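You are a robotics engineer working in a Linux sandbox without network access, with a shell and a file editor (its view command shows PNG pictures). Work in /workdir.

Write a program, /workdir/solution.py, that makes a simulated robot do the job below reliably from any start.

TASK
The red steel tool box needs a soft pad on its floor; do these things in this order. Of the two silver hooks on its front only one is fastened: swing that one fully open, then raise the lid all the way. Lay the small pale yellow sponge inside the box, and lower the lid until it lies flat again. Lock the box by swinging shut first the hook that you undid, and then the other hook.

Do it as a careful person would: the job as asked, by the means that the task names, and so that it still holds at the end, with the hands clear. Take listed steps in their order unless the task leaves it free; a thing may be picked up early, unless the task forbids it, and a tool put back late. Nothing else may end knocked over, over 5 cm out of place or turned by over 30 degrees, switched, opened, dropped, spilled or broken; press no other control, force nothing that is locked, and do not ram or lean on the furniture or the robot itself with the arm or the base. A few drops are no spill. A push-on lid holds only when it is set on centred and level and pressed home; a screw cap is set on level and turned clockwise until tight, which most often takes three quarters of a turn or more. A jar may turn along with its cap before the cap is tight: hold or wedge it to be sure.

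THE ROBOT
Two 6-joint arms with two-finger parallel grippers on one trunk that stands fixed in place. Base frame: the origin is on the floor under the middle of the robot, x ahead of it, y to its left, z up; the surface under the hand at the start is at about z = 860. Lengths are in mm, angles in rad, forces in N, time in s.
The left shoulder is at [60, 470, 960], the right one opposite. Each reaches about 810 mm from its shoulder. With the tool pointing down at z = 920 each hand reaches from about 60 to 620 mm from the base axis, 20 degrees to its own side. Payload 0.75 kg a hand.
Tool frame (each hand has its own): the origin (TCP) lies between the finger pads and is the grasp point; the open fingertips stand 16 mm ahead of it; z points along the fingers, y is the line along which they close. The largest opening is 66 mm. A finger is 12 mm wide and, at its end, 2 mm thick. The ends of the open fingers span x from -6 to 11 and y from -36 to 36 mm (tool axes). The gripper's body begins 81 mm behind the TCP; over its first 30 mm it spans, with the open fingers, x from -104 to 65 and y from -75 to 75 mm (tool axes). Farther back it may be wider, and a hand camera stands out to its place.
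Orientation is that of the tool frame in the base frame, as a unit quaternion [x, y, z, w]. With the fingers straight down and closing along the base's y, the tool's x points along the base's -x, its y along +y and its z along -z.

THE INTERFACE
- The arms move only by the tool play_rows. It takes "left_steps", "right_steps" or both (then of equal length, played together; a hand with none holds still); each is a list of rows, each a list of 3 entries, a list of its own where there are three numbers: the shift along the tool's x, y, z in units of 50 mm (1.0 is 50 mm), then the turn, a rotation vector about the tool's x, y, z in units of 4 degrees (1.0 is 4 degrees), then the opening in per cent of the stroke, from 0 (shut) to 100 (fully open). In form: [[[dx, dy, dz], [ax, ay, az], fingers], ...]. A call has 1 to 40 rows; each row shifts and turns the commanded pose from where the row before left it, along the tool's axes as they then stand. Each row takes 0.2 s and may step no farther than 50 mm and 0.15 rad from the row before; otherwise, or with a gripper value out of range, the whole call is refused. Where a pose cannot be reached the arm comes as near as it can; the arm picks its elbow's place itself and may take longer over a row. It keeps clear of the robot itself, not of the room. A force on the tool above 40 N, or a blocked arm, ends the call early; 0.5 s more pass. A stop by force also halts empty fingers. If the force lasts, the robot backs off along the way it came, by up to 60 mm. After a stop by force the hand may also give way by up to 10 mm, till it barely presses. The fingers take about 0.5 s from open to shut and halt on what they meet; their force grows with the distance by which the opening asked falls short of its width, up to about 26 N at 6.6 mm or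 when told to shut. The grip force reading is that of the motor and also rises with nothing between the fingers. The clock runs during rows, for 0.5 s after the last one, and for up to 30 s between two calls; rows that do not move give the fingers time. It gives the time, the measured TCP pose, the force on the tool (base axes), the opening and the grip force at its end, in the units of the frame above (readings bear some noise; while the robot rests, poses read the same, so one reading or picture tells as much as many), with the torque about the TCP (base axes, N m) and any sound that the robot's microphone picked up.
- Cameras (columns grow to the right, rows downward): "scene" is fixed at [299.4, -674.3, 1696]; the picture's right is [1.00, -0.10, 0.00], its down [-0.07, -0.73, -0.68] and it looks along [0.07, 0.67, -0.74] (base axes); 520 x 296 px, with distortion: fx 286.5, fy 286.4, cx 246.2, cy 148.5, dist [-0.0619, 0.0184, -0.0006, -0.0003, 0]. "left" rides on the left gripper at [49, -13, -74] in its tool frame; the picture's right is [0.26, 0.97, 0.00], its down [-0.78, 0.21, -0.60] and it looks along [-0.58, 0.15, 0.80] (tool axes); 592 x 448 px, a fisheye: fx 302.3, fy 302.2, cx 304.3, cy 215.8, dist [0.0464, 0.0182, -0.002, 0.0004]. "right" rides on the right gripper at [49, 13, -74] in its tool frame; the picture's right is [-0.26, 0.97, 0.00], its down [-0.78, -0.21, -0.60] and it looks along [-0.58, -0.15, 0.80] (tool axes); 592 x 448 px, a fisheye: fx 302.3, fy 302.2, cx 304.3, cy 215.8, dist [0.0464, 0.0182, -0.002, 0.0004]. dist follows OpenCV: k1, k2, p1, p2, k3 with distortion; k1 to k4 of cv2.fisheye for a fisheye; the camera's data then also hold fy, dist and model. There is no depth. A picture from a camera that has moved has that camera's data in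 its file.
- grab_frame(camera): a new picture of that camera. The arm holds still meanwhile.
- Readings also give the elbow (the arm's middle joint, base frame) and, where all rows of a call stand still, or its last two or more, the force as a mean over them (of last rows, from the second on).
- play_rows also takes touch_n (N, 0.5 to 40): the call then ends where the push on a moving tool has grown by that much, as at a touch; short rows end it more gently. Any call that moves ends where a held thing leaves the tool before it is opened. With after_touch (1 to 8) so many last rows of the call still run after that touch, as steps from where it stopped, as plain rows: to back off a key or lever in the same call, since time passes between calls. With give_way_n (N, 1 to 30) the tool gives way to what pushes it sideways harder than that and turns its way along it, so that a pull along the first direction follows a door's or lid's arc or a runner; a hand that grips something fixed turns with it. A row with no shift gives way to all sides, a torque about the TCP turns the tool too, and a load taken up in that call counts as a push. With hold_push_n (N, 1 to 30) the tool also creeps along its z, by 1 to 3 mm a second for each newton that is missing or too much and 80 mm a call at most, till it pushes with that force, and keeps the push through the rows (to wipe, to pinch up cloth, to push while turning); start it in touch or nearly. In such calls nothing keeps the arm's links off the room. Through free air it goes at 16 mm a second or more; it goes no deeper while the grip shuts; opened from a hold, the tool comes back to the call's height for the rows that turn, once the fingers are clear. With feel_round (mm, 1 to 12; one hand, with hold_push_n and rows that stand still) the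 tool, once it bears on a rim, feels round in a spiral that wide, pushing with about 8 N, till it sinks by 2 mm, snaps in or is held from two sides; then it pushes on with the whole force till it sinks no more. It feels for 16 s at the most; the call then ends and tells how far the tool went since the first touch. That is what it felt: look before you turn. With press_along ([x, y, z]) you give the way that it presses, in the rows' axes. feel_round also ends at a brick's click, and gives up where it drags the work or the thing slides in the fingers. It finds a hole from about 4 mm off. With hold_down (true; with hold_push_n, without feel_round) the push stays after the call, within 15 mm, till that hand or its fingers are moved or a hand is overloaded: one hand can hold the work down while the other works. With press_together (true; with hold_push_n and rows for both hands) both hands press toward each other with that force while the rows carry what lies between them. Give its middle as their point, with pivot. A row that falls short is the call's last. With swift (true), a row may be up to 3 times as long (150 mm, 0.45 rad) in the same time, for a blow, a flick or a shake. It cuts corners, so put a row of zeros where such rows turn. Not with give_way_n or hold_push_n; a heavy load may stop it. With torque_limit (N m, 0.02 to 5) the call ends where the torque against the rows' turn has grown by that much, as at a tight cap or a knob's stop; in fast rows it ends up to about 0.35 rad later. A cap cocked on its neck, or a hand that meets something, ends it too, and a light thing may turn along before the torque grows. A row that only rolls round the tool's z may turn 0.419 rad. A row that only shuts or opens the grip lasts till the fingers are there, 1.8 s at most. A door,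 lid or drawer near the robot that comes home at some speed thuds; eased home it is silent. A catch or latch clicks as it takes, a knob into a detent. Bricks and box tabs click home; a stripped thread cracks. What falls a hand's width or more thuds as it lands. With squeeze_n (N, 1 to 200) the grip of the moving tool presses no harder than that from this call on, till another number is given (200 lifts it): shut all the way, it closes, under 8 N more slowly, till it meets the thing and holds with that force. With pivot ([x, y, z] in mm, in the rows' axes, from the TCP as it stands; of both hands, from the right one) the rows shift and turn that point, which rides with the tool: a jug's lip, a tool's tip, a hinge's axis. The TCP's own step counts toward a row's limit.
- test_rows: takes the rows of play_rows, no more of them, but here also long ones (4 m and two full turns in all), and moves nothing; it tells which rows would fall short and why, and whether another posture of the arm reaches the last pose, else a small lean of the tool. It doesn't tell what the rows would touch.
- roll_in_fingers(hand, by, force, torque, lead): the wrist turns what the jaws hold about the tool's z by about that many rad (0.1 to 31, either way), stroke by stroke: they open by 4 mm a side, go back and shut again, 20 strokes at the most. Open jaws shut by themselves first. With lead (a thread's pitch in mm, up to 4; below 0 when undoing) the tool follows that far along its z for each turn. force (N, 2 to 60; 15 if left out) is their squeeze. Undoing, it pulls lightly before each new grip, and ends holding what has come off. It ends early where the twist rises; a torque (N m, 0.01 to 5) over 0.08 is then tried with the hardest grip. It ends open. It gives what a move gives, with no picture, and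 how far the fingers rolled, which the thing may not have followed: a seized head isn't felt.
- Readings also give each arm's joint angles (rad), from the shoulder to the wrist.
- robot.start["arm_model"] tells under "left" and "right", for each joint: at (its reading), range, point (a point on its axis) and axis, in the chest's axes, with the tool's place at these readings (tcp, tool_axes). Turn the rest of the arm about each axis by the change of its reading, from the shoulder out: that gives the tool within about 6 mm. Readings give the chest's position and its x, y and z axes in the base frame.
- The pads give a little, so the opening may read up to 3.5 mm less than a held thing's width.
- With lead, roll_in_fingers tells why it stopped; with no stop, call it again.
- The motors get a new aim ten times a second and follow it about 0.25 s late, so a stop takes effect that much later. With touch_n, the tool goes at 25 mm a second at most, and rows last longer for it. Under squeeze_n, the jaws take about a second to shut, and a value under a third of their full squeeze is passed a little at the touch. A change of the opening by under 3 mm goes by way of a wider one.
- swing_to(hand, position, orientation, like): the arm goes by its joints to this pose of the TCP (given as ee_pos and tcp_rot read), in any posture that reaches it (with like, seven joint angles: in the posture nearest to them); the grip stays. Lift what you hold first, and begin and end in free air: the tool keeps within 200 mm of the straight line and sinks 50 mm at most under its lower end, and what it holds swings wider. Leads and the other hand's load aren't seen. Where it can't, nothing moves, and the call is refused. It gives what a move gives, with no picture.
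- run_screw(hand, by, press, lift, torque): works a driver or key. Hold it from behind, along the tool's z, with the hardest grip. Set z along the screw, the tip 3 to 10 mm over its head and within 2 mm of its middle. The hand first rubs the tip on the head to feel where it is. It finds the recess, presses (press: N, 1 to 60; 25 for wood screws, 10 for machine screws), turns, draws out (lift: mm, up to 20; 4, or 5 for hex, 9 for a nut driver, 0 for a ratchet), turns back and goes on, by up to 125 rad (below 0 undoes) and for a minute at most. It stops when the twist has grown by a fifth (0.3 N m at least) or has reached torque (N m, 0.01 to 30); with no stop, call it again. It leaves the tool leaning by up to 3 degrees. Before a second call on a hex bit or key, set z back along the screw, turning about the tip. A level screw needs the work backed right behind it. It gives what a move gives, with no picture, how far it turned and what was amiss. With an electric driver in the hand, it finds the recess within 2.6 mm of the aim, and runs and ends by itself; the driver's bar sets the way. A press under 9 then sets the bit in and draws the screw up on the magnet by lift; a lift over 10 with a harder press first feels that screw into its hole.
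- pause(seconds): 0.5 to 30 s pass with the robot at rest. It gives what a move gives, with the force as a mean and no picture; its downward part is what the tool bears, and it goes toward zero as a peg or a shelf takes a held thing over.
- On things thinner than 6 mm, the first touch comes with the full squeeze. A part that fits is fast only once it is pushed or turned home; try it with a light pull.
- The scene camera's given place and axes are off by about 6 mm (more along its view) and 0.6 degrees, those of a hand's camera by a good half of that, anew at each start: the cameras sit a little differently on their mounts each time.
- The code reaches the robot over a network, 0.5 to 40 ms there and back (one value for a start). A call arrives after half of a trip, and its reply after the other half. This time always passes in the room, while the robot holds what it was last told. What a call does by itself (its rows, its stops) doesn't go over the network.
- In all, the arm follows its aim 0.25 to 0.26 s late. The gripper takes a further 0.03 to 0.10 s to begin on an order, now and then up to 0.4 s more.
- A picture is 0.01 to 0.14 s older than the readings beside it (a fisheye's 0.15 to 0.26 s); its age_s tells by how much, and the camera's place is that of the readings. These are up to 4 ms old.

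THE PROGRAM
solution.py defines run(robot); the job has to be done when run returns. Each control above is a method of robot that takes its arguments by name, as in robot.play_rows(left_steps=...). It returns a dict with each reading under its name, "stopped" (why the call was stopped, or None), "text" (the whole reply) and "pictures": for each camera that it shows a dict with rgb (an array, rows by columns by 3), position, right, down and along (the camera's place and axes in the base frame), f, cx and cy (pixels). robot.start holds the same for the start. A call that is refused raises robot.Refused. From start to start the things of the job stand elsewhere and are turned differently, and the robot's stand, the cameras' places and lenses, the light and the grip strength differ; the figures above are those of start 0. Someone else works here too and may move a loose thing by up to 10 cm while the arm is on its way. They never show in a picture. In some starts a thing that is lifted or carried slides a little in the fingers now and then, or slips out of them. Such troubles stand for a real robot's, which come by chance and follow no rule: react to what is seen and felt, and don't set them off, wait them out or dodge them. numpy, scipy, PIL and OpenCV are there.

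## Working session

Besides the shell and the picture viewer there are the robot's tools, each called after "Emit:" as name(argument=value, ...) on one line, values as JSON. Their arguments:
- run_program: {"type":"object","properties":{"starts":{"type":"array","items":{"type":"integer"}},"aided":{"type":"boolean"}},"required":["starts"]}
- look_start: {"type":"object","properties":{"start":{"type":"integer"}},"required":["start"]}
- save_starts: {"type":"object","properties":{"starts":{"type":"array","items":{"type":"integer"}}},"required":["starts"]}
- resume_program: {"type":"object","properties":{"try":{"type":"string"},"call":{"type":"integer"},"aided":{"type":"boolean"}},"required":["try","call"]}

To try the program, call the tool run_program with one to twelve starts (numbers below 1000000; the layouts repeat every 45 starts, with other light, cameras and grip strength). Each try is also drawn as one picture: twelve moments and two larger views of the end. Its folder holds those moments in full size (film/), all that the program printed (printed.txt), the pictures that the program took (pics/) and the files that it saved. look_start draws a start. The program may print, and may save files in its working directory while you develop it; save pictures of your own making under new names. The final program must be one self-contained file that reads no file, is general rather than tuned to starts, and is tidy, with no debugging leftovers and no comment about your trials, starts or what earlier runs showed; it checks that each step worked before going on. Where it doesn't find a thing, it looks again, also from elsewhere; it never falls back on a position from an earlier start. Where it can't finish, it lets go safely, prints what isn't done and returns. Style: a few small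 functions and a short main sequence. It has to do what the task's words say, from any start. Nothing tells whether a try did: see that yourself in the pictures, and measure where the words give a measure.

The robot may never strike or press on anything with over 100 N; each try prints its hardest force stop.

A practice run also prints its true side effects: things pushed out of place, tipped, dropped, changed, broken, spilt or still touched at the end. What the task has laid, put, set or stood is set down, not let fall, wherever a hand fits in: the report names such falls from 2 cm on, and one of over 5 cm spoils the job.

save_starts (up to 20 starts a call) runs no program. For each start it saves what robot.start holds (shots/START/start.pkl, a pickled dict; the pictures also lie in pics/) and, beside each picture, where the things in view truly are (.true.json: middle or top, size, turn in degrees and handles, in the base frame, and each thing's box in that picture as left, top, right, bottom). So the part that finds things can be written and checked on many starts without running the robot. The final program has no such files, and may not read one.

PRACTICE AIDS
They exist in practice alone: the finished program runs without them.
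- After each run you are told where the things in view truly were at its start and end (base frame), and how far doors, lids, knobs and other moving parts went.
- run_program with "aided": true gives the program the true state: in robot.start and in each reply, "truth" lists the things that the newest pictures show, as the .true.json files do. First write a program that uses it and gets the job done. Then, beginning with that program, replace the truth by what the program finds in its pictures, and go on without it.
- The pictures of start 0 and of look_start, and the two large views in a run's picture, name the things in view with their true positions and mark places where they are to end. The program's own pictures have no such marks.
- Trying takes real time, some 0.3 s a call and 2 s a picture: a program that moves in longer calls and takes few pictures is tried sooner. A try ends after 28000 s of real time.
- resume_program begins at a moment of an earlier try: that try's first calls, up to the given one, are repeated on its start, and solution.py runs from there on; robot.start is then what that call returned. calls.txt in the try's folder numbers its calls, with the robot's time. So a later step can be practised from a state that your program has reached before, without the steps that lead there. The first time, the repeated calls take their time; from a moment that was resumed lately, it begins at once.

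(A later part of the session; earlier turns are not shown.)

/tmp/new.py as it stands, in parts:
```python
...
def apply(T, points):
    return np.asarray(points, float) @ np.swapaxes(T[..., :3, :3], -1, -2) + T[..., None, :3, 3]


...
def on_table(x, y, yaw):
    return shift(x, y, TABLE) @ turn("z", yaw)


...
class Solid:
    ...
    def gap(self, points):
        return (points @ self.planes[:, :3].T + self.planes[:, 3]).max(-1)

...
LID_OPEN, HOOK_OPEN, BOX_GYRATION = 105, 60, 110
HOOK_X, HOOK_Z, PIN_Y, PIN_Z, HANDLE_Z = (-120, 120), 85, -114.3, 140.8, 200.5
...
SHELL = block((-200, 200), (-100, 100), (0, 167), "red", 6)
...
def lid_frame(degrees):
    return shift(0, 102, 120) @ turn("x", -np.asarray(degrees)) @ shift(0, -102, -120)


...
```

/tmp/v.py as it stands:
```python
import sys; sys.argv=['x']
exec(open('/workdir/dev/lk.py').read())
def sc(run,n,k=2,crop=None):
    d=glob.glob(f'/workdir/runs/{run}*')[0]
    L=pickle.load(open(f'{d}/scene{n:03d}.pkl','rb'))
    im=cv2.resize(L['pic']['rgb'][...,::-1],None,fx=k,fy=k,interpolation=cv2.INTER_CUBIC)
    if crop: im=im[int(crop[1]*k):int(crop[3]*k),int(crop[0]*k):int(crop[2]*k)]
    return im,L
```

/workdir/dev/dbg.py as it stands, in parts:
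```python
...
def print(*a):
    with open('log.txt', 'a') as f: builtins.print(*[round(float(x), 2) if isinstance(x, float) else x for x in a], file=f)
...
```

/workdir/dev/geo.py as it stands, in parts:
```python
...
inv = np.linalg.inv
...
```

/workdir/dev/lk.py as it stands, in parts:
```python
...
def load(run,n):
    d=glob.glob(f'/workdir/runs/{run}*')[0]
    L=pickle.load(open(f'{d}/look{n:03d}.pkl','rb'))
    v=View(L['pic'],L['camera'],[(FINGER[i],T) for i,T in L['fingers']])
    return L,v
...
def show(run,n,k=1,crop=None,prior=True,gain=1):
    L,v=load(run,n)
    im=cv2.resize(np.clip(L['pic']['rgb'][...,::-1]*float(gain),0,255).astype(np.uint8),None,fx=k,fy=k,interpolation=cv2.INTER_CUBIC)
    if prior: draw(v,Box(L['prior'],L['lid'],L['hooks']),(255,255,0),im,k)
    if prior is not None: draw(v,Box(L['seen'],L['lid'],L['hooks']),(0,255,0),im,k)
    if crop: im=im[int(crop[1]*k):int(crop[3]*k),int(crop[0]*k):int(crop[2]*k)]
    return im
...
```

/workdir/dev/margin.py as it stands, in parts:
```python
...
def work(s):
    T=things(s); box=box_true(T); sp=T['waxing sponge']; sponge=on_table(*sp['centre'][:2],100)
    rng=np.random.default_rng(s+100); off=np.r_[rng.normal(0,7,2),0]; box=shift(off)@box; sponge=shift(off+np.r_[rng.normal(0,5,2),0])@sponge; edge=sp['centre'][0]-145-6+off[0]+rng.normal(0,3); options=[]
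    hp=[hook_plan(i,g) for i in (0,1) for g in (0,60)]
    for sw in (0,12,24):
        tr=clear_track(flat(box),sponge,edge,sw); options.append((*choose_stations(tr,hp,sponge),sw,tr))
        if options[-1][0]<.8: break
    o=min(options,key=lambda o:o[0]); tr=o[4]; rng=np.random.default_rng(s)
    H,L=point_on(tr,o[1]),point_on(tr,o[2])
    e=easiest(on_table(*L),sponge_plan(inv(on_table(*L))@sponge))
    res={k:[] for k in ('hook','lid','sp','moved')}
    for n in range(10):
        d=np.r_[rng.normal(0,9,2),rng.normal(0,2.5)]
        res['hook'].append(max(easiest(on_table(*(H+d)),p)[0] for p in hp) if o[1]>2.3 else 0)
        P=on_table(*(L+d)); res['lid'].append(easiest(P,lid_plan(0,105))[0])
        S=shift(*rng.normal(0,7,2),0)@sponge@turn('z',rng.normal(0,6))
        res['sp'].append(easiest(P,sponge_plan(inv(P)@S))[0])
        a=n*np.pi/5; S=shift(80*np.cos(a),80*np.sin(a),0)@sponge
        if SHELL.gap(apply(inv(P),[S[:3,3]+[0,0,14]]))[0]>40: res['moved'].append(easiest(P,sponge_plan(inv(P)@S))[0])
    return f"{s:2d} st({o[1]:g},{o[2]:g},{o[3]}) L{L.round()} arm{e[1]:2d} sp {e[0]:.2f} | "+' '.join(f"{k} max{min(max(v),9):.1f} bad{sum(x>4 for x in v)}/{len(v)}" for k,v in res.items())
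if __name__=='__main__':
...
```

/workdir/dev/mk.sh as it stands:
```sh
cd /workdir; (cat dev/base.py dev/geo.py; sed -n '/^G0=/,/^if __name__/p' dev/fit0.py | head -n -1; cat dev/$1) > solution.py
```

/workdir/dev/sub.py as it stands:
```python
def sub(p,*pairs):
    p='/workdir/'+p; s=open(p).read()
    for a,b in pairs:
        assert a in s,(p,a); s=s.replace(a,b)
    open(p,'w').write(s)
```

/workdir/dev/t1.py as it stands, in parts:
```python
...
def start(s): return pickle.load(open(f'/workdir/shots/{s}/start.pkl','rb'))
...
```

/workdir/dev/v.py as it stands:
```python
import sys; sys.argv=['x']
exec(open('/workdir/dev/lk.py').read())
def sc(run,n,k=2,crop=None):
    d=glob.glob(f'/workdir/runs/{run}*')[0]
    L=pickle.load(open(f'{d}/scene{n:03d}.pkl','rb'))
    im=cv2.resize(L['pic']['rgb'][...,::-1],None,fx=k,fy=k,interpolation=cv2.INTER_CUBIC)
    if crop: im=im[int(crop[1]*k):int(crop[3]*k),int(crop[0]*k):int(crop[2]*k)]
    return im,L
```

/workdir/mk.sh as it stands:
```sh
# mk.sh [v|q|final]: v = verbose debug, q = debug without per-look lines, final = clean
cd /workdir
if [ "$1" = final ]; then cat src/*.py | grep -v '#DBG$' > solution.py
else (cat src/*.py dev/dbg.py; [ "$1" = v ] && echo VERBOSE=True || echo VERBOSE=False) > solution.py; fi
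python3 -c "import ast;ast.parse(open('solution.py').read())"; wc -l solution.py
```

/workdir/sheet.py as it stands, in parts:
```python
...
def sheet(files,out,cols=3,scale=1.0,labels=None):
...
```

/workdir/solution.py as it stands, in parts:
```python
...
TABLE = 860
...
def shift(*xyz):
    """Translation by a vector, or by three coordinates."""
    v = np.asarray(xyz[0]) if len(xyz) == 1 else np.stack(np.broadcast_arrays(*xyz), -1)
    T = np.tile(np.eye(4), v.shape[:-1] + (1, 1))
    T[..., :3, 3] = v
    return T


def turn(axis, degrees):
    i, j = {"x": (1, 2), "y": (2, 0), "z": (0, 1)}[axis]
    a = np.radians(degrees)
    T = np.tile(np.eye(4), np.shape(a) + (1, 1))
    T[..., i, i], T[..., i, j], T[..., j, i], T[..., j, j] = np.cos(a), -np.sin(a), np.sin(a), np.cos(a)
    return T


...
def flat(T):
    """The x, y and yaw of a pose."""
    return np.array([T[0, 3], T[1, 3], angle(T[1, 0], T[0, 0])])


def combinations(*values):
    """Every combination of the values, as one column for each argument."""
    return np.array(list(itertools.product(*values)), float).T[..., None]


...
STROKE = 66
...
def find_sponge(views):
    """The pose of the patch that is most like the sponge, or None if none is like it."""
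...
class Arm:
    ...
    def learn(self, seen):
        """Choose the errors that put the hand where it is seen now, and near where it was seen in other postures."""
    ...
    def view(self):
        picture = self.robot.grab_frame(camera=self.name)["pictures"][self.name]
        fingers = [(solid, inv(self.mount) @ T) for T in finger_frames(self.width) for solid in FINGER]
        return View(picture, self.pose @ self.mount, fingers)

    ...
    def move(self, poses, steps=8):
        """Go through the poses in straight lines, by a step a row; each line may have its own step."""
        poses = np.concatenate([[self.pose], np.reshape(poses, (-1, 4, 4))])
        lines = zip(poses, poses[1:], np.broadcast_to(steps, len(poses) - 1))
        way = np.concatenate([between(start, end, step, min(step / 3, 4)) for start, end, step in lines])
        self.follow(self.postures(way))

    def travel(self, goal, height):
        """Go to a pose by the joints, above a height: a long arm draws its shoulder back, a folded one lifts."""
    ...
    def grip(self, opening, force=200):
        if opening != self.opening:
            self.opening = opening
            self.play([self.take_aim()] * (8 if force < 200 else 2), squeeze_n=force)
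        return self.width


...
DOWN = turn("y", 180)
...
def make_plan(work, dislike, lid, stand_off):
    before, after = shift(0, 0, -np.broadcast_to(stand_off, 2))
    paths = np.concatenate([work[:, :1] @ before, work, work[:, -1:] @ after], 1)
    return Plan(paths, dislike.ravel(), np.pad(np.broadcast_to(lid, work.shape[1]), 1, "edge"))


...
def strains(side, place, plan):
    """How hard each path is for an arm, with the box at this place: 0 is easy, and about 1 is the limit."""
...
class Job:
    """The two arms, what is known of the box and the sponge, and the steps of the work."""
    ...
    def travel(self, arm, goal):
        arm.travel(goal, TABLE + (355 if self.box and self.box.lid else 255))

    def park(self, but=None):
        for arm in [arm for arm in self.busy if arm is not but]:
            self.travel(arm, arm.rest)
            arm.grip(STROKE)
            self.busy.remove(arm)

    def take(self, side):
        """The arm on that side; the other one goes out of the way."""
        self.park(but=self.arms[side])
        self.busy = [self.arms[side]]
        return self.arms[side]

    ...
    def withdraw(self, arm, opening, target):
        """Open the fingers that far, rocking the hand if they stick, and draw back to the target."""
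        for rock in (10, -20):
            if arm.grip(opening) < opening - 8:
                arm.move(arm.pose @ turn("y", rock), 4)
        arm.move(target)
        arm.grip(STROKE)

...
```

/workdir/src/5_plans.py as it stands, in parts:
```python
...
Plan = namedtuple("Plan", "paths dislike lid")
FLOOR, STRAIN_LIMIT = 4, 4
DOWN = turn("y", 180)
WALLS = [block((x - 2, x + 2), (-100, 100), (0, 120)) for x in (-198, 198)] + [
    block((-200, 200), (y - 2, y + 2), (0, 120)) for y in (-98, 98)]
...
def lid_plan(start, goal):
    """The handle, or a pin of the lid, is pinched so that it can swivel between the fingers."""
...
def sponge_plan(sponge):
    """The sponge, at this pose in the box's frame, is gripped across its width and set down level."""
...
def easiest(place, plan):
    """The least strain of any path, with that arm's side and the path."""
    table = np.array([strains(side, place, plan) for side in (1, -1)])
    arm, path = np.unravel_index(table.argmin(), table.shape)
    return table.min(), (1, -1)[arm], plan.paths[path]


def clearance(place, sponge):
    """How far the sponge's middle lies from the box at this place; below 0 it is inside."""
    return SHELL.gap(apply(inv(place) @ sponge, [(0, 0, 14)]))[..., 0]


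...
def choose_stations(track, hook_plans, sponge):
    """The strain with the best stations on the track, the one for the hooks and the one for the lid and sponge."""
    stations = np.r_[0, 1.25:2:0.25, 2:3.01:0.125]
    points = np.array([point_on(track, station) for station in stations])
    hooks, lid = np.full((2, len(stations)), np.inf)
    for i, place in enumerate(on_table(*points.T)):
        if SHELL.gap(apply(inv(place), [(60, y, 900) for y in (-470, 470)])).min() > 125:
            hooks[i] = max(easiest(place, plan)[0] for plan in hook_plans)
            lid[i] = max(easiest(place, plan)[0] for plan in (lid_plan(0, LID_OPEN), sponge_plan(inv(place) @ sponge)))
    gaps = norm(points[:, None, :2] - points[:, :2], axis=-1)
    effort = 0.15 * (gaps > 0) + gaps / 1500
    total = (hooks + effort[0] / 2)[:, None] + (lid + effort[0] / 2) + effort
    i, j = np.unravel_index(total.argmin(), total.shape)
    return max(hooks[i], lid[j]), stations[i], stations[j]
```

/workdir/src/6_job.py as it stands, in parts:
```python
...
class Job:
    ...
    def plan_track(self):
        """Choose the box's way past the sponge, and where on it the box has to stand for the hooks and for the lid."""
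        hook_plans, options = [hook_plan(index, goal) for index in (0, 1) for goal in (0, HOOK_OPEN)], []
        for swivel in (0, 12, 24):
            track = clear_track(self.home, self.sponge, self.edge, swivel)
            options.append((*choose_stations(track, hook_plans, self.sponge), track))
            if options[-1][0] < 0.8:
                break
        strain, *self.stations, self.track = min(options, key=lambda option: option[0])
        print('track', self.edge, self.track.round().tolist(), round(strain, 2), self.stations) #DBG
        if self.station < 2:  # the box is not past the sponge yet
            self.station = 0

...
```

```bash
cd /workdir && python3 - <<'EOF'
exec(open('dev/sub.py').read())
sub('src/5_plans.py',
('''FLOOR, STRAIN_LIMIT = 4, 4
''','''FLOOR, STRAIN_LIMIT = 4, 4
MISPLACEMENTS = np.array([(8, 8, 2), (8, -8, -2)])  # x, y, yaw by which a slid box may miss its station
'''),
('''    for i, place in enumerate(on_table(*points.T)):
        if SHELL.gap(apply(inv(place), [(60, y, 900) for y in (-470, 470)])).min() > 125:
            hooks[i] = max(easiest(place, plan)[0] for plan in hook_plans)
            lid[i] = max(easiest(place, plan)[0] for plan in (lid_plan(0, LID_OPEN), sponge_plan(inv(place) @ sponge)))
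''','''    for i, point in enumerate(points):
        if SHELL.gap(apply(inv(on_table(*point)), [(60, y, 900) for y in (-470, 470)])).min() > 125:
            places = on_table(*(point + MISPLACEMENTS).T)
            hooks[i] = max(easiest(place, plan)[0] for place in places for plan in hook_plans)
            lid[i] = max(easiest(place, plan)[0] for place in places
                         for plan in (lid_plan(0, LID_OPEN), sponge_plan(inv(place) @ sponge)))
'''))
s=open('/workdir/dev/margin.py').read()
s=s.replace("if options[-1][0]<.8: break","if options[-1][0]<1: break").replace('''f"{s:2d} st(''','''f"{s:2d} {o[0]:.1f} st(''').replace("for k,v in res.items())","for k,v in res.items() if max(v)>1.5)")
open('/workdir/dev/margin.py','w').write(s)
sub('src/6_job.py',('if options[-1][0] < 0.8:','if options[-1][0] < 1:'))
EOF
(OMP_NUM_THREADS=1 nohup python3 dev/margin.py > /tmp/margin3.txt 2>&1 &) ; for i in $(seq 57); do sleep 10; pgrep -f dev/margin.py >/dev/null || break; done; wc -l /tmp/margin3.txt
```

```text
39 /tmp/margin3.txt
```

```bash
for i in $(seq 57); do pgrep -f dev/margin.py >/dev/null || break; sleep 10; done; cat /tmp/margin3.txt
```

```text
 0 0.0 st(1.75,1.75,0) L[ 335.  -76. -100.] arm-1 sp 0.02 | 
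 1 0.5 st(2.625,2.25,0) L[293.  14.  97.] arm-1 sp 0.08 | 
 2 0.6 st(2,2,0) L[307. 126. -87.] arm-1 sp 0.42 | 
 3 0.9 st(2,2,0) L[365.  84. -73.] arm-1 sp 0.54 | 
 4 0.7 st(2,2,0) L[308. 137. -90.] arm-1 sp 0.39 | moved max2.6 bad0/7
 5 0.4 st(2,2,0) L[303. 113. -92.] arm-1 sp 0.18 | moved max1.9 bad0/6
 6 1.0 st(2,2,0) L[313. 157. -87.] arm-1 sp 0.85 | 
 7 0.4 st(2.625,2.25,0) L[297.  28.  98.] arm-1 sp 0.08 | 
 8 0.5 st(2,2,0) L[327. 124. -92.] arm-1 sp 0.27 | moved max2.1 bad0/8
 9 2.3 st(3,2.125,0) L[410.  11.  94.] arm-1 sp 0.57 | hook max2.7 bad0/10 sp max1.9 bad0/10
10 0.8 st(3,2,12) L[352.  59.  94.] arm-1 sp 0.18 | 
11 0.8 st(3,2.125,12) L[350.  21.  93.] arm-1 sp 0.12 | 
12 0.0 st(2,2,0) L[292. -80. -81.] arm-1 sp 0.01 | 
13 1.1 st(2,2,0) L[318. 154. -76.] arm-1 sp 0.84 | sp max1.7 bad0/10
14 0.4 st(2,2,0) L[302. 118. -81.] arm-1 sp 0.30 | 
15 0.5 st(2.875,2,0) L[311.  94.  87.] arm-1 sp 0.14 | 
16 0.6 st(2.625,2.25,0) L[294.   9.  95.] arm-1 sp 0.08 | 
17 1.1 st(3,2.125,0) L[351.  16.  98.] arm-1 sp 0.43 | sp max1.6 bad0/10 moved max1.6 bad0/10
18 0.1 st(2,2,0) L[301.  62. -85.] arm-1 sp 0.11 | 
19 0.1 st(2.125,2.125,0) L[296.  51. -90.] arm-1 sp 0.09 | 
20 0.0 st(2,2,0) L[305. -88. -95.] arm-1 sp 0.01 | moved max5.5 bad1/7
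21 0.5 st(2,2,0) L[307. 116. -76.] arm-1 sp 0.31 | 
22 0.5 st(3,2,12) L[338.  12.  96.] arm-1 sp 0.10 | 
23 0.9 st(2.375,2.125,0) L[297. 142.  99.] arm-1 sp 0.68 | 
24 0.9 st(3,2.125,0) L[352. -12.  92.] arm-1 sp 0.12 | 
25 0.6 st(2.25,2,0) L[284. 143.  96.] arm-1 sp 0.42 | 
26 0.5 st(2.875,2.125,0) L[298.  52.  84.] arm-1 sp 0.07 | 
27 0.0 st(1.75,1.75,0) L[325. -93. -97.] arm-1 sp 0.01 | moved max5.0 bad1/8
28 0.3 st(2,2,0) L[311.  99. -90.] arm-1 sp 0.26 | 
29 0.9 st(2.875,2.875,0) L[339. 290. -84.] arm 1 sp 0.87 | sp max1.8 bad0/10 moved max9.0 bad5/10
30 0.6 st(2.875,2,0) L[306. 130.  85.] arm-1 sp 0.16 | 
31 0.5 st(2,2,0) L[359.  76. -79.] arm-1 sp 0.33 | 
32 0.7 st(2,2,0) L[309. 123. -74.] arm-1 sp 0.41 | 
33 0.2 st(2,2,0) L[299.  96. -89.] arm-1 sp 0.21 | 
34 2.4 st(3,2,12) L[410.  15.  94.] arm-1 sp 0.52 | hook max2.6 bad0/10 sp max3.2 bad0/10 moved max3.2 bad0/8
35 0.2 st(2,2,0) L[314.  79. -89.] arm-1 sp 0.18 | 
36 0.7 st(2.875,2,0) L[307.  51.  83.] arm-1 sp 0.07 | 
37 0.4 st(1.75,1.75,0) L[ 337.  111. -102.] arm-1 sp 0.16 | moved max5.3 bad1/7
38 0.3 st(2,2,0) L[288. 103. -91.] arm-1 sp 0.17 | moved max2.0 bad0/8
39 0.7 st(2.75,2.75,0) L[284. 278. -90.] arm 1 sp 0.51 | moved max9.0 bad4/10
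40 1.2 st(2,2,0) L[291. 176.  90.] arm-1 sp 0.80 | 
41 1.0 st(2.875,2,0) L[344.   2.  89.] arm-1 sp 0.09 | 
42 0.7 st(2,2,0) L[302. 140. -89.] arm-1 sp 0.55 | 
43 1.5 st(2.625,2.375,0) L[284.  86. 109.] arm-1 sp 0.95 | sp max1.8 bad0/10 moved max1.7 bad0/10
44 0.3 st(2,2,0) L[301.  96. -90.] arm-1 sp 0.19 | 
```

```bash
cd /workdir && cp -r src bak/src_025 && python3 - <<'EOF'
import pickle
for s in (39,29,37,5,1,20):
    print(s, pickle.load(open(f'/workdir/shots/{s}/start.pkl','rb'))['pictures']['scene']['position'])
EOF
grep -n "def \|#DBG" src/6_job.py | grep "def " | cut -c1-100
```

```text
39 [  23.7 -640.5 1648.3]
29 [ 533.9 -765.6 1617.5]
37 [  77.4  510.6 1828.7]
5 [ 152.1 -550.8 1789.9]
1 [ 928.7 -225.5 1796.2]
20 [ 412.7  818.6 1639.4]
6:    def __init__(self, robot):
15:    def scene_view(self):
18:    def follow_box(self):
26:    def look(self, arm, doubt, must_see=True):
40:    def overview(self, arm, must_see):
45:    def survey(self):
69:    def views_from_above(self):
76:    def seek_sponge(self):
85:    def measure_hook(self, view, index):
94:    def travel(self, arm, goal):
97:    def park(self, but=None):
103:    def take(self, side):
109:    def choose(self, plan, motion=np.eye(4)):
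117:    def approach(self, plan, motion=np.eye(4)):
126:    def home_in(self, arm, target, tolerance):
138:    def pinch(self, arm, path, opening, tolerance):
148:    def carry(self, arm, poses, steps, resting=False):
165:    def sweep(self, arm, path):
174:    def withdraw(self, arm, opening, target):
185:    def plan_track(self):
198:    def mind_sponge(self, goal):
209:    def slide(self, goal):
231:    def go_to(self, station):
238:    def make_room(self, sponge):
249:    def prepare(self):
255:    def unhook(self):
262:    def swing_hook(self, index, goal):
278:    def swing_lid(self, goal):
292:    def hover_over_sponge(self):
313:    def lay_sponge(self):
338:    def recover(self):
349:    def persist(self, step):
365:def run(robot):
```

```bash
cd /workdir && cat > dev/faults2.py <<'EOF'
FAULTS = {24: ('lay', 0, -90), 534: ('lay', 60, -60), 77: ('near', 0, 0), 152: ('early', -60, 75), 929: ('early', -65, 70), 413: ('early', -60, 75)}
_lay, _unhook, _init = Job.lay_sponge, Job.unhook, Job.__init__
def init(self, robot):
    _init(self, robot); x = robot.start['pictures']['scene']['position'][0]
    self.fault = FAULTS[min(FAULTS, key=lambda k: abs(k - x))]; print('FAULT', *self.fault)
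def shove(self, dx, dy):
    self.fault = (None,); old = on_table(*flat(self.sponge)); B = inv(self.box.pose)
    def plan(a, b):
        lean, flip = combinations(range(-36, 37, 12), (0, 180))
        g = shift(0, 0, 18) @ turn("y", lean) @ turn("z", flip) @ DOWN @ shift(-3, 0, -5)
        up = shift(0, 0, 25)
        return make_plan(np.concatenate([B @ a @ g, up @ B @ a @ g, up @ B @ b @ g, shift(0, 0, 2) @ B @ b @ g], 1), (lean / 120) ** 2, self.box.lid, 70)
    new = shift(dx, dy, 0) @ old
    st = strains(-1, self.box.pose, plan(old, new)); path = self.box.pose @ plan(old, new).paths[st.argmin()]
    arm = self.take(-1); self.travel(arm, path[0])
    seen = find_sponge([arm.view()]); arm.learn(shift(0, 0, TABLE - seen[2, 3]) @ arm.pose)
    path = shift(*(seen - old)[:2, 3], 0) @ path
    arm.move(path[:2], 6); arm.grip(0, 5); arm.move(path[2:5], 6); self.withdraw(arm, STROKE, path[5]); self.park()
    print('SHOVED', dx, dy, st.min(), 'clearance', float(clearance(self.box.pose, new)))
def lay(self):
    if self.fault[0] == 'lay': shove(self, *self.fault[1:])
    if self.fault[0] == 'near':
        goal = apply(self.box.pose, [(244, 0, 0)])[0]; d = goal[:2] - self.sponge[:2, 3]; shove(self, *d)
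    return _lay(self)
def unhook(self):
    if self.fault[0] == 'early': shove(self, *self.fault[1:])
    return _unhook(self)
Job.__init__, Job.lay_sponge, Job.unhook = init, lay, unhook
EOF
bash mk.sh q; cat dev/faults2.py >> solution.py
```

```text
1219 solution.py
```

Emit:
run_program(starts=[39,29,37,5,1,20], aided=true)

```text
start 39: the program ran to its end; ended at 581 s after 213 calls; force stops 0; side effects: none; picture: runs/025_start39/film.png
truly, at the start (base frame, mm): left tool box latch middle [379.0, 232.0, 974.0], turned to 0.0 degrees (shut 0.0, open 60.0); tool box lid middle [486.0, 116.0, 1017.0], turned to -0.0 degrees (shut 0.0, open 105.0); waxing sponge middle [350.0, -70.0, 874.0]; tool box middle [488.0, 116.0, 922.0], turned -90.0 degrees; right tool box latch middle [377.0, -31.0, 955.0], turned to 60.0 degrees (shut 0.0, open 60.0); cordless drill middle [514.0, -329.0, 998.0], turned 82.0 degrees; drill chuck middle [528.0, -231.0, 1058.0], turned to 0.0 degrees (shut 0.0, open 360.0); ball-peen hammer middle [532.0, -598.0, 873.0], turned 86.0 degrees; drill battery middle [514.0, -324.0, 884.0], turned 82.0 degrees; drill battery release latch middle [522.0, -268.0, 886.0], turned to -0.0 degrees (shut 0.0, open 14.0); soapstone stick middle [620.0, -540.0, 862.0], turned -75.0 degrees
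truly, at the end (base frame, mm): left tool box latch middle [380.0, 234.0, 974.0], turned to 0.1 degrees (shut 0.0, open 60.0); tool box lid middle [488.0, 120.0, 1017.0], turned to -0.0 degrees (shut 0.0, open 105.0); tool box middle [490.0, 120.0, 922.0], turned -90.0 degrees; right tool box latch middle [382.0, -5.0, 974.0], turned to 0.0 degrees (shut 0.0, open 60.0)
truly, parts that move: left tool box latch turns from 0 (shut) to 60 (open) degrees: 0 at the start, 0 to 60 on the way, 0.1 at the end; tool box lid turns from 0 (shut) to 105 (open) degrees: -0 at the start, -0 to 105 on the way, -0 at the end; right tool box latch turns from 0 (shut) to 60 (open) degrees: 60 at the start, -0 to 60 on the way, 0 at the end; drill chuck turns from 0 (shut) to 360 (open) degrees: 0 at the start, 0 to 0 on the way, 0 at the end; drill battery release latch turns from 0 (shut) to 14 (open) degrees: -0 at the start, -0 to -0 on the way, -0 at the end; drill direction switch slides from -5 (shut) to 5 (open) mm: 5 at the start, 5 to 5 on the way, 5 at the end; drill trigger slides from 0 (shut) to 8 (open) mm: -0 at the start, -0 to -0 on the way, -0 at the end; drill press switch turns from -12 (shut) to 12 (open) degrees: -12 at the start, -12 to -12 on the way, -12 at the end

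start 29: the program ran to its end; ended at 543 s after 207 calls; force stops 0; side effects: toolbox was pushed out of place; picture: runs/025_start29/film.png
truly, at the start (base frame, mm): left tool box latch middle [399.0, 236.0, 974.0], turned to 0.0 degrees (shut 0.0, open 60.0); tool box lid middle [519.0, 134.0, 1017.0], turned to -0.0 degrees (shut 0.0, open 105.0); waxing sponge middle [400.0, -120.0, 874.0]; tool box middle [521.0, 134.0, 922.0], turned -84.0 degrees; right tool box latch middle [429.0, -25.0, 955.0], turned to 60.0 degrees (shut 0.0, open 60.0); drill direction switch middle [559.0, -379.0, 1024.0], slid to 5.0 (shut -5.0, open 5.0); cordless drill middle [564.0, -379.0, 998.0], turned 82.0 degrees; drill trigger middle [567.0, -357.0, 1015.0], slid to -0.0 (shut 0.0, open 8.0); drill chuck middle [578.0, -281.0, 1058.0], turned to 0.0 degrees (shut 0.0, open 360.0); drill battery middle [564.0, -374.0, 884.0], turned 82.0 degrees; ball-peen hammer middle [582.0, -648.0, 873.0], turned 86.0 degrees
truly, at the end (base frame, mm): left tool box latch middle [241.0, 219.0, 955.0], turned to 60.0 degrees (shut 0.0, open 60.0); tool box lid middle [520.0, 148.0, 1070.0], turned to 105.0 degrees (shut 0.0, open 105.0); waxing sponge middle [458.0, -181.0, 874.0]; tool box middle [358.0, 136.0, 922.0], turned -85.0 degrees; right tool box latch middle [261.0, -21.0, 955.0], turned to 60.0 degrees (shut 0.0, open 60.0); drill direction switch middle [560.0, -378.0, 1024.0], slid to 5.0 (shut -5.0, open 5.0)
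truly, parts that move: left tool box latch turns from 0 (shut) to 60 (open) degrees: 0 at the start, 0 to 60 on the way, 60 at the end; tool box lid turns from 0 (shut) to 105 (open) degrees: -0 at the start, -0 to 105 on the way, 105 at the end; right tool box latch turns from 0 (shut) to 60 (open) degrees: 60 at the start, 60 to 60 on the way, 60 at the end; drill direction switch slides from -5 (shut) to 5 (open) mm: 5 at the start, 5 to 5 on the way, 5 at the end; drill trigger slides from 0 (shut) to 8 (open) mm: -0 at the start, -0 to -0 on the way, -0 at the end; drill chuck turns from 0 (shut) to 360 (open) degrees: 0 at the start, 0 to 0 on the way, 0 at the end; drill battery release latch turns from 0 (shut) to 14 (open) degrees: -0 at the start, -0 to -0 on the way, -0 at the end

start 37: the program ran to its end; ended at 512 s after 181 calls; force stops 0; side effects: none; picture: runs/025_start37/film.png
truly, at the start (base frame, mm): left tool box latch middle [384.0, 250.0, 974.0], turned to 0.0 degrees (shut 0.0, open 60.0); tool box lid middle [466.0, 116.0, 1017.0], turned to -0.0 degrees (shut 0.0, open 105.0); waxing sponge middle [350.0, -170.0, 874.0]; tool box middle [468.0, 116.0, 922.0], turned -102.0 degrees; right tool box latch middle [331.0, -7.0, 955.0], turned to 60.0 degrees (shut 0.0, open 60.0); drill direction switch middle [509.0, -429.0, 1024.0], slid to 5.0 (shut -5.0, open 5.0); cordless drill middle [514.0, -429.0, 998.0], turned 82.0 degrees; drill trigger middle [517.0, -407.0, 1015.0], slid to -0.0 (shut 0.0, open 8.0); drill chuck middle [528.0, -331.0, 1058.0], turned to 0.0 degrees (shut 0.0, open 360.0); drill battery middle [514.0, -424.0, 884.0], turned 82.0 degrees; wooden vee block middle [515.0, 530.0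, 876.0], turned -86.0 degrees; drill battery release latch middle [522.0, -368.0, 886.0], turned to -0.0 degrees (shut 0.0, open 14.0); ball-peen hammer middle [532.0, -698.0, 873.0], turned 86.0 degrees; steel bench block middle [530.0, 670.0, 870.0], turned -97.0 degrees
truly, at the end (base frame, mm): left tool box latch middle [376.0, 240.0, 974.0], turned to 0.1 degrees (shut 0.0, open 60.0); tool box lid middle [460.0, 108.0, 1017.0], turned to -0.0 degrees (shut 0.0, open 105.0); tool box middle [462.0, 107.0, 922.0], turned -101.0 degrees; right tool box latch middle [331.0, 5.0, 974.0], turned to 0.0 degrees (shut 0.0, open 60.0); drill chuck middle [528.0, -331.0, 1058.0], turned to 0.0 degrees (shut 0.0, open 360.0); drill direction switch middle [509.0, -429.0, 1024.0], slid to 5.0 (shut -5.0, open 5.0); drill trigger middle [517.0, -407.0, 1015.0], slid to -0.0 (shut 0.0, open 8.0); cordless drill middle [514.0, -429.0, 998.0], turned 82.0 degrees
truly, parts that move: left tool box latch turns from 0 (shut) to 60 (open) degrees: 0 at the start, 0 to 60 on the way, 0.1 at the end; tool box lid turns from 0 (shut) to 105 (open) degrees: -0 at the start, -0 to 105 on the way, -0 at the end; right tool box latch turns from 0 (shut) to 60 (open) degrees: 60 at the start, -0 to 60 on the way, 0 at the end; drill direction switch slides from -5 (shut) to 5 (open) mm: 5 at the start, 5 to 5 on the way, 5 at the end; drill trigger slides from 0 (shut) to 8 (open) mm: -0 at the start, -0 to -0 on the way, -0 at the end; drill chuck turns from 0 (shut) to 360 (open) degrees: 0 at the start, 0 to 0 on the way, 0 at the end; drill battery release latch turns from 0 (shut) to 14 (open) degrees: -0 at the start, -0 to -0 on the way, -0 at the end

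start 5: the program ran to its end; ended at 653 s after 237 calls; force stops 0; side effects: none; picture: runs/025_start5/film.png
truly, at the start (base frame, mm): left tool box latch middle [373.0, 222.0, 974.0], turned to 0.0 degrees (shut 0.0, open 60.0); tool box lid middle [477.0, 104.0, 1017.0], turned to -0.0 degrees (shut 0.0, open 105.0); waxing sponge middle [350.0, -170.0, 874.0]; tool box middle [479.0, 104.0, 922.0], turned -92.0 degrees; right tool box latch middle [365.0, -40.0, 955.0], turned to 60.0 degrees (shut 0.0, open 60.0); drill direction switch middle [509.0, -429.0, 1024.0], slid to 5.0 (shut -5.0, open 5.0); cordless drill middle [514.0, -429.0, 998.0], turned 82.0 degrees; drill trigger middle [517.0, -407.0, 1015.0], slid to -0.0 (shut 0.0, open 8.0); drill chuck middle [528.0, -331.0, 1058.0], turned to 0.0 degrees (shut 0.0, open 360.0); drill battery middle [514.0, -424.0, 884.0], turned 82.0 degrees; drill battery release latch middle [522.0, -368.0, 886.0], turned to -0.0 degrees (shut 0.0, open 14.0); ball-peen hammer middle [532.0, -698.0, 873.0], turned 86.0 degrees
truly, at the end (base frame, mm): left tool box latch middle [380.0, 230.0, 974.0], turned to 0.1 degrees (shut 0.0, open 60.0); tool box lid middle [482.0, 110.0, 1017.0], turned to -0.0 degrees (shut 0.0, open 105.0); tool box middle [484.0, 110.0, 922.0], turned -92.0 degrees; right tool box latch middle [370.0, -10.0, 974.0], turned to 0.1 degrees (shut 0.0, open 60.0); drill direction switch middle [509.0, -429.0, 1024.0], slid to 5.0 (shut -5.0, open 5.0); cordless drill middle [514.0, -429.0, 998.0], turned 82.0 degrees
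truly, parts that move: left tool box latch turns from 0 (shut) to 60 (open) degrees: 0 at the start, 0 to 60 on the way, 0.1 at the end; tool box lid turns from 0 (shut) to 105 (open) degrees: -0 at the start, -0 to 105 on the way, -0 at the end; right tool box latch turns from 0 (shut) to 60 (open) degrees: 60 at the start, -0 to 60 on the way, 0.1 at the end; drill direction switch slides from -5 (shut) to 5 (open) mm: 5 at the start, 5 to 5 on the way, 5 at the end; drill trigger slides from 0 (shut) to 8 (open) mm: -0 at the start, -0 to -0 on the way, -0 at the end; drill chuck turns from 0 (shut) to 360 (open) degrees: 0 at the start, 0 to 0 on the way, 0 at the end; drill battery release latch turns from 0 (shut) to 14 (open) degrees: -0 at the start, -0 to -0 on the way, -0 at the end

start 1: the program ran to its end; ended at 680 s after 285 calls; force stops 0; side effects: none; picture: runs/025_start1/film.png
truly, at the start (base frame, mm): left tool box latch middle [579.0, -197.0, 974.0], turned to 0.0 degrees (shut 0.0, open 60.0); tool box lid middle [458.0, -96.0, 1017.0], turned to -0.0 degrees (shut 0.0, open 105.0); waxing sponge middle [350.0, -370.0, 874.0]; tool box middle [456.0, -96.0, 922.0], turned 97.0 degrees; right tool box latch middle [546.0, 64.0, 955.0], turned to 60.0 degrees (shut 0.0, open 60.0); steel bench block middle [530.0, 470.0, 870.0], turned -97.0 degrees; wooden vee block middle [515.0, 330.0, 876.0], turned -86.0 degrees; drill chuck middle [527.0, -531.0, 1058.0], turned to 0.0 degrees (shut 0.0, open 360.0)
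truly, at the end (base frame, mm): left tool box latch middle [573.0, -198.0, 974.0], turned to 0.1 degrees (shut 0.0, open 60.0); tool box lid middle [454.0, -95.0, 1017.0], turned to -0.0 degrees (shut 0.0, open 105.0); tool box middle [452.0, -95.0, 922.0], turned 96.0 degrees; right tool box latch middle [548.0, 41.0, 974.0], turned to 0.1 degrees (shut 0.0, open 60.0); drill chuck middle [527.0, -531.0, 1058.0], turned to 0.0 degrees (shut 0.0, open 360.0)
truly, parts that move: left tool box latch turns from 0 (shut) to 60 (open) degrees: 0 at the start, 0 to 60 on the way, 0.1 at the end; tool box lid turns from 0 (shut) to 105 (open) degrees: -0 at the start, -0 to 105 on the way, -0 at the end; right tool box latch turns from 0 (shut) to 60 (open) degrees: 60 at the start, -0 to 60 on the way, 0.1 at the end; drill chuck turns from 0 (shut) to 360 (open) degrees: 0 at the start, 0 to 0 on the way, 0 at the end; drill battery release latch turns from 0 (shut) to 14 (open) degrees: -0 at the start, -0 to -0 on the way, -0 at the end; drill trigger slides from 0 (shut) to 8 (open) mm: -0 at the start, -0 to -0 on the way, -0 at the end; drill direction switch slides from -5 (shut) to 5 (open) mm: 5 at the start, 5 to 5 on the way, 5 at the end; broom head bristles turns from 0 (shut) to 28 (open) degrees: 0.1 at the start, 0.1 to 0.1 on the way, 0.1 at the end

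start 20: the program ran to its end; ended at 637 s after 223 calls; force stops 0; side effects: none; picture: runs/025_start20/film.png
truly, at the start (base frame, mm): left tool box latch middle [383.0, 30.0, 974.0], turned to 0.0 degrees (shut 0.0, open 60.0); tool box lid middle [479.0, -95.0, 1017.0], turned to -0.0 degrees (shut 0.0, open 105.0); waxing sponge middle [350.0, -370.0, 874.0]; tool box middle [481.0, -95.0, 922.0], turned -96.0 degrees; right tool box latch middle [357.0, -232.0, 955.0], turned to 60.0 degrees (shut 0.0, open 60.0); steel bench block middle [530.0, 470.0, 870.0], turned -97.0 degrees; wooden vee block middle [515.0, 330.0, 876.0], turned -86.0 degrees; drill chuck middle [527.0, -531.0, 1058.0], turned to 0.0 degrees (shut 0.0, open 360.0)
truly, at the end (base frame, mm): left tool box latch middle [376.0, 33.0, 974.0], turned to 0.1 degrees (shut 0.0, open 60.0); tool box lid middle [473.0, -91.0, 1017.0], turned to -0.0 degrees (shut 0.0, open 105.0); tool box middle [475.0, -91.0, 922.0], turned -95.0 degrees; right tool box latch middle [355.0, -206.0, 974.0], turned to 0.0 degrees (shut 0.0, open 60.0); drill chuck middle [527.0, -531.0, 1058.0], turned to 0.0 degrees (shut 0.0, open 360.0)
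truly, parts that move: left tool box latch turns from 0 (shut) to 60 (open) degrees: 0 at the start, 0 to 60 on the way, 0.1 at the end; tool box lid turns from 0 (shut) to 105 (open) degrees: -0 at the start, -0 to 105 on the way, -0 at the end; right tool box latch turns from 0 (shut) to 60 (open) degrees: 60 at the start, -0 to 60 on the way, 0 at the end; drill chuck turns from 0 (shut) to 360 (open) degrees: 0 at the start, 0 to 0 on the way, 0 at the end; drill battery release latch turns from 0 (shut) to 14 (open) degrees: -0 at the start, -0 to -0 on the way, -0 at the end; drill trigger slides from 0 (shut) to 8 (open) mm: -0 at the start, -0 to -0 on the way, -0 at the end; drill direction switch slides from -5 (shut) to 5 (open) mm: 5 at the start, 5 to 5 on the way, 5 at the end
```

```bash
cd /workdir && cp bak/final_023.py solution.py; grep -v '^   off\|^edge\|^sweep\|^pushed\|^pinch\|^carried' runs/025_start29/log.txt | cut -c1-170 | sed -n '/SHOVED/,$p'; for s in 39 37 5 1 20; do echo "## $s"; grep 'SHOVED\|^mind\|Setback\|^track\|make room\|^hover\|^laid\|STOP\|Done\|Not done\|thud' runs/025_start$s/log.txt | cut -c1-150; done
```

```text
SHOVED 60 -60 0.01 clearance 289.33
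plan 1 0.73 551.0 [ 0.74  0.05 -0.67] [ 0.74  0.05 -0.67]
sponge 0.7034965 [(array([ 453., -185.,   96.]), -6)]
hover [-65. -50.  -3.  -6.]
make room 61.65
track 245.64 [[517.0, 127.0, -84.0], [517.0, 127.0, -84.0], [351.0, 127.0, -84.0], [331.0, 310.0, -84.0]] 0.81 [2.0, 2.0]
plan 1 0.0 465.0 [ 0.    0.77 -0.64] [ 0.    0.71 -0.71]
plan 1 0.02 493.0 [ 0.34  0.16 -0.93] [ 0.34  0.16 -0.93]
sponge 0.91 [(array([ 464., -185.,   99.]), -4)]
mind 289.0 121.0 [10. -1.]
slid [168.   5.   1.] offset 0 got [168.    8.5  -0.4]
plan 1 0.02 488.0 [ 0.    0.87 -0.5 ] [ 0.    0.87 -0.5 ]
plan -1 0.69 540.0 [-0.74 -0.02 -0.67] [-0.74 -0.02 -0.67]
sponge 0.5559981 [(array([ 448., -185.,  102.]), -6)]
Setback, trying to lay the sponge in the box: the sponge is not where it was
survey 0.98 105 [353.6 130.  -86.1] 0.81
sponge 0.93 [(array([ 449., -189.,   98.]), 0)]
== lay the sponge in the box
plan -1 0.75 545.0 [-0.74 -0.05 -0.67] [-0.74 -0.05 -0.67]
sponge 0.43778917 [(array([ 446., -183.,  103.]), -2)]
Setback, trying to lay the sponge in the box: the sponge is not where it was
survey 0.98 105 [353.5 129.2 -86. ] 0.81
sponge 0.93 [(array([ 449., -189.,  -82.]), 0)]
== lay the sponge in the box
plan -1 0.73 543.0 [-0.74 -0.05 -0.67] [-0.74 -0.05 -0.67]
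sponge 0.44221792 [(array([ 445., -182.,  103.]), -1)]
Setback, trying to lay the sponge in the box: the sponge is not where it was
survey 0.98 105 [353.6 128.7 -86.1] 0.81
sponge 0.93 [(array([ 448., -191.,   99.]), 2)]
== lay the sponge in the box
plan -1 0.78 547.0 [-0.74 -0.07 -0.67] [-0.74 -0.07 -0.67]
sponge 0.44468978 [(array([ 445., -183.,  104.]), -3)]
Setback, trying to lay the sponge in the box: the sponge is not where it was
survey 0.98 105 [353.5 128.2 -86.1] 0.81
sponge 0.92 [(array([ 447., -192.,  -81.]), 3)]
== put the box back
Setback, trying to put the box back: the box cannot be slid to where it should stand
survey 0.98 105 [353.5 127.9 -86. ] 0.81
sponge 0.92 [(array([ 449., -191.,  -82.]), 0)]
== put the box back
Setback, trying to put the box back: the box cannot be slid to where it should stand
survey 0.98 105 [353.6 127.7 -86.1] 0.81
sponge 0.92 [(array([ 447., -192.,  -82.]), 2)]
== put the box back
Setback, trying to put the box back: the box cannot be slid to where it should stand
survey 0.98 105 [353.6 127.4 -86.1] 0.81
sponge 0.92 [(array([ 447., -192.,   98.]), 2)]
== put the box back
Setback, trying to put the box back: the box cannot be slid to where it should stand
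survey 0.98 105 [353.6 127.4 -86. ] 0.81
sponge 0.93 [(array([ 448., -193.,   98.]), 2)]
== draw the hands back
Not done: lay the sponge in the box; lower the lid; shut the hook that was undone; shut the other hook; put the box back
## 39
track 187.58 [[476.0, 122.0, -90.0], [476.0, 207.0, -90.0], [293.0, 207.0, -90.0], [273.0, 310.0, -90.0]] 1.63 [2.0, 2.0]
mind 34.0 34.0 [0. 0.]
mind 74.0 67.0 [-0.  2.]
SHOVED 0 -90 0.01 clearance 164.71
Setback, trying to lay the sponge in the box: the sponge is not where it was
hover [11.  3. -2.  1.]
laid 2725
Done.
## 37
track 200.11 [[468.0, 104.0, -102.0], [468.0, 104.0, -102.0], [305.0, 104.0, -102.0], [285.0, 310.0, -102.0]] 0.21 [1.75, 1.75]
mind 111.0 86.0 [-1. -1.]
SHOVED -50.54 56.68 0.04 clearance 44.0
Setback, trying to lay the sponge in the box: the sponge is not where it was
hover [-1.  1. -2.  2.]
laid 3200
Done.
## 5
track 208.37 [[484.0, 120.0, -92.0], [484.0, 120.0, -92.0], [313.0, 120.0, -92.0], [293.0, 310.0, -92.0]] 0.34 [2.0, 2.0]
SHOVED -60 75 0.04 clearance 86.89
mind 78.0 3.0 [-51.  75.]
track 208.37 [[484.0, 120.0, -92.0], [484.0, 185.0, -92.0], [313.0, 185.0, -92.0], [293.0, 310.0, -92.0]] 0.15 [2.875, 2.875]
Setback, trying to open the fastened hook: the sponge lies in the box's way
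track 208.75 [[484.0, 121.0, -92.0], [484.0, 196.0, -92.0], [314.0, 196.0, -92.0], [294.0, 310.0, -92.0]] 0.19 [2.875, 2.875]
mind 79.0 79.0 [ 0. -9.]
mind 104.0 78.0 [-0. -7.]
mind 81.0 81.0 [ 0. -7.]
hover [2. 1. 6. 6.]
laid 3525
   sound 438.7 ['heard: thud']
   STOP 438.7 stopped in row 37 (left hand): the held thing left the tool; the commanded pose is now the measured one [-2.1, -2.6, 0.7]
Setback, trying to lower the lid: the fingers lost their hold
Done.
## 1
track 194.37 [[451.0, -79.0, 97.0], [451.0, -54.0, 97.0], [299.0, -54.0, 97.0], [279.0, 310.0, 97.0]] 0.4 [2.625, 2.25]
SHOVED -65 70 0.0 clearance 100.79
mind 91.0 91.0 [-65.  60.]
mind 93.0 27.0 [-62.  64.]
track 194.37 [[451.0, -79.0, 97.0], [451.0, -4.0, 97.0], [299.0, -4.0, 97.0], [279.0, 310.0, 97.0]] 0.39 [2.625, 2.125]
Setback, trying to open the fastened hook: the sponge lies in the box's way
mind 91.0 91.0 [-1.  0.]
mind 109.0 68.0 [1. 4.]
mind 80.0 80.0 [8. 6.]
mind 272.0 113.0 [-1.  5.]
hover [-4. -4. -4.  4.]
laid 3500
Done.
## 20
track 182.53 [[464.0, -97.0, -96.0], [464.0, -97.0, -96.0], [288.0, -97.0, -96.0], [268.0, 310.0, -96.0]] 0.02 [1.75, 1.75]
SHOVED -60 75 0.04 clearance 77.53
mind 74.0 9.0 [-56.  72.]
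track 182.53 [[464.0, -97.0, -96.0], [464.0, -32.0, -96.0], [288.0, -32.0, -96.0], [268.0, 310.0, -96.0]] 0.07 [2.0, 2.0]
Setback, trying to open the fastened hook: the sponge lies in the box's way
track 182.4 [[464.0, -97.0, -96.0], [464.0, -32.0, -96.0], [287.0, -32.0, -96.0], [267.0, 310.0, -96.0]] 0.07 [2.0, 2.0]
mind 74.0 74.0 [ 0. -1.]
mind 108.0 71.0 [-0. -3.]
hover [-6.  5. -2.  8.]
laid 3325
   STOP 398.7 stopped in row 4 (right hand): the held thing left the tool; the commanded pose is now the measured one [-5.5, -5.0, -5.5]
Setback, trying to lower the lid: the fingers lost their hold
Done.
```

```bash
cd /workdir && for s in 5 20; do echo "## $s"; cut -c1-190 runs/025_start$s/log.txt | sed -n '/== raise the lid/,/== shut the hook that/p'; done; ls runs/025_start29/pics/*_right.png | tr '\n' ' ' | sed 's#runs/025_start29/pics/##g'; ls runs/025_start29/pics/*_left.png | tr '\n' ' ' | sed 's#runs/025_start29/pics/##g'
```

```text
## 5
== raise the lid
plan 1 0.02 496.0 [ 0.    0.87 -0.5 ] [ 0.    0.87 -0.5 ]
   off [1.8 0.4 0.3]
   off [ 1.   0.6 -0.7]
pinch 11.8 [ 1.7  0.9 -1.6]
carried 11.8 [-0.2  3.4 -2.7]
== lay the sponge in the box
plan 1 0.13 515.0 [ 0.58  0.06 -0.81] [ 0.58  0.06 -0.81]
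sponge 0.93 [(array([296., -72.,  99.]), 6)]
hover [2. 1. 6. 6.]
width 33.1
carried 33.3 [-2.2 -3.4  0.5]
laid 3525
== lower the lid
plan 1 0.02 497.0 [ 0.    0.87 -0.5 ] [ 0.    0.87 -0.5 ]
   off [ 2.9 -2.9 -1.2]
   off [ 0.9 -3.   0.4]
   off [ 1. -4. -0.]
pinch 11.7 [ 2.5 -2.  -1.5]
   sound 438.7 ['heard: thud']
   STOP 438.7 stopped in row 37 (left hand): the held thing left the tool; the commanded pose is now the measured one [-2.1, -2.6, 0.7]
carried 0.2 [ 1.9 -3.5 34.3]
Setback, trying to lower the lid: the fingers lost their hold
survey 0.99 0 [297.1 297.1 -92.2] 0.99
sponge 0.46 [(array([516., 556., -39.]), 8)]
== lower the lid
== shut the hook that was undone
## 20
== raise the lid
plan -1 0.04 510.0 [ 0.    0.87 -0.5 ] [ 0.    0.87 -0.5 ]
   off [ 0.6 -1.9  0.7]
   off [ 1.1 -0.6  0.6]
pinch 11.6 [ 0.  -1.2  1.2]
carried 11.6 [-1.  -3.3  0.6]
== lay the sponge in the box
plan -1 0.02 504.0 [-0.2  -0.06 -0.98] [-0.21  0.01 -0.98]
sponge 0.95 [(array([ 275., -293.,  100.]), 8)]
hover [-6.  5. -2.  8.]
width 35.2
carried 33.6 [-1.2 -2.3 -0.5]
laid 3325
== lower the lid
plan -1 0.04 510.0 [ 0.    0.87 -0.5 ] [ 0.    0.87 -0.5 ]
   off [ 2.9 -2.9 -1.3]
   off [ 2.4 -0.7  1.4]
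   off [ 2.  -0.4  1.2]
pinch 11.7 [ 2.  -1.7  0.5]
   STOP 398.7 stopped in row 4 (right hand): the held thing left the tool; the commanded pose is now the measured one [-5.5, -5.0, -5.5]
carried 0.0 [281.3 -28.5 189.2]
Setback, trying to lower the lid: the fingers lost their hold
survey 0.99 105 [291.8 -33.7 -95. ] 0.8
sponge 0.89 [(array([289., -54., -95.]), -3)]
== lower the lid
plan -1 0.04 510.0 [ 0.    0.87 -0.5 ] [ 0.    0.87 -0.5 ]
   off [ 1.  -0.8 -0.7]
pinch 11.6 [-0.1  0.8 -1.1]
carried 11.6 [ 1.3 -0.2  3. ]
== shut the hook that was undone
000_right.png 008_right.png 014_right.png 034_right.png 054_right.png 120_right.png 161_right.png 196_right.png 202_right.png 204_right.png 209_right.png 211_right.png 216_right.png 219_right.png 224_right.png 227_right.png 230_right.png 233_right.png 236_right.png 000_left.png 007_left.png 012_left.png 018_left.png 032_left.png 038_left.png 052_left.png 058_left.png 071_left.png 074_left.png 077_left.png 094_left.png 099_left.png 102_left.png 104_left.png 116_left.png 131_left.png 136_left.png 139_left.png 141_left.png 143_left.png 155_left.png 159_left.png 164_left.png 175_left.png 178_left.png 180_left.png 182_left.png 193_left.png 201_left.png 208_left.png 215_left.png 223_left.png 226_left.png 229_left.png 232_left.png 235_left.png 
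```

```bash
cd /workdir && cat > /tmp/a.py <<'EOF'
exec(open('/workdir/dev/v.py').read())
ims=[];names=[]
for run in ('025_start5','025_start20'):
    d=f'/workdir/runs/{run}'; n=len(glob.glob(d+'/look*.pkl')); c=[]
    for i in range(n):
        L=pickle.load(open(f'{d}/look{i:03d}.pkl','rb'))
        if L['lid']:
            rel=inv(L['seen'])@L['pose']; pins=apply(inv(rel)@lid_frame(105),[(x,PIN_Y,PIN_Z) for x in HOOK_X]); p=pins[norm(pins,axis=1).argmin()]
            sys.stdout.write(f"{run} {i} {L['name']} {L['agree'].sum()}/{len(L['agree'])} pin in tool {p.round(1)}\n")
            if norm(p)<50: c.append(i)
    for i in (c[-3:] if run.endswith('5') else c[-2:]+c[-3:-2]): ims.append(show(run,i,2,(200,60,450,260),prior=False,gain=1.5)); names.append(f'{run} {i}')
sheet(ims,'/tmp/a.png',3,1,names)
cv2.imwrite('/tmp/b.png',np.hstack([cv2.imread(f'/workdir/runs/025_start29/pics/{n}.png') for n in ('196_right','204_right')]))
EOF
python3 /tmp/a.py
```

```text
025_start5 18 left 63/70 pin in tool [ 1.9  4.5 66.4]
025_start5 19 left 65/69 pin in tool [ 4.1  2.6 67.1]
025_start5 20 left 43/44 pin in tool [-0.4  2.7 40.4]
025_start5 21 left 40/43 pin in tool [ 0.7  0.9 41.3]
025_start5 22 left 41/43 pin in tool [-0.1  1.  41.9]
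025_start20 16 right 62/68 pin in tool [ 7.3 -0.  66.4]
025_start20 17 right 61/69 pin in tool [ 8.7  1.4 69. ]
025_start20 18 right 44/45 pin in tool [-0.7  3.  40.3]
025_start20 19 right 45/51 pin in tool [ 3.   2.6 39.8]
025_start20 20 right 47/51 pin in tool [ 3.   2.1 39.4]
025_start20 21 left 272/317 pin in tool [-334.   -13.1  274.9]
025_start20 22 right 284/329 pin in tool [-258.4  -35.7  240. ]
025_start20 23 right 63/66 pin in tool [ 4.5  0.8 66. ]
025_start20 24 right 44/45 pin in tool [ 0.9  1.1 38.8]
```

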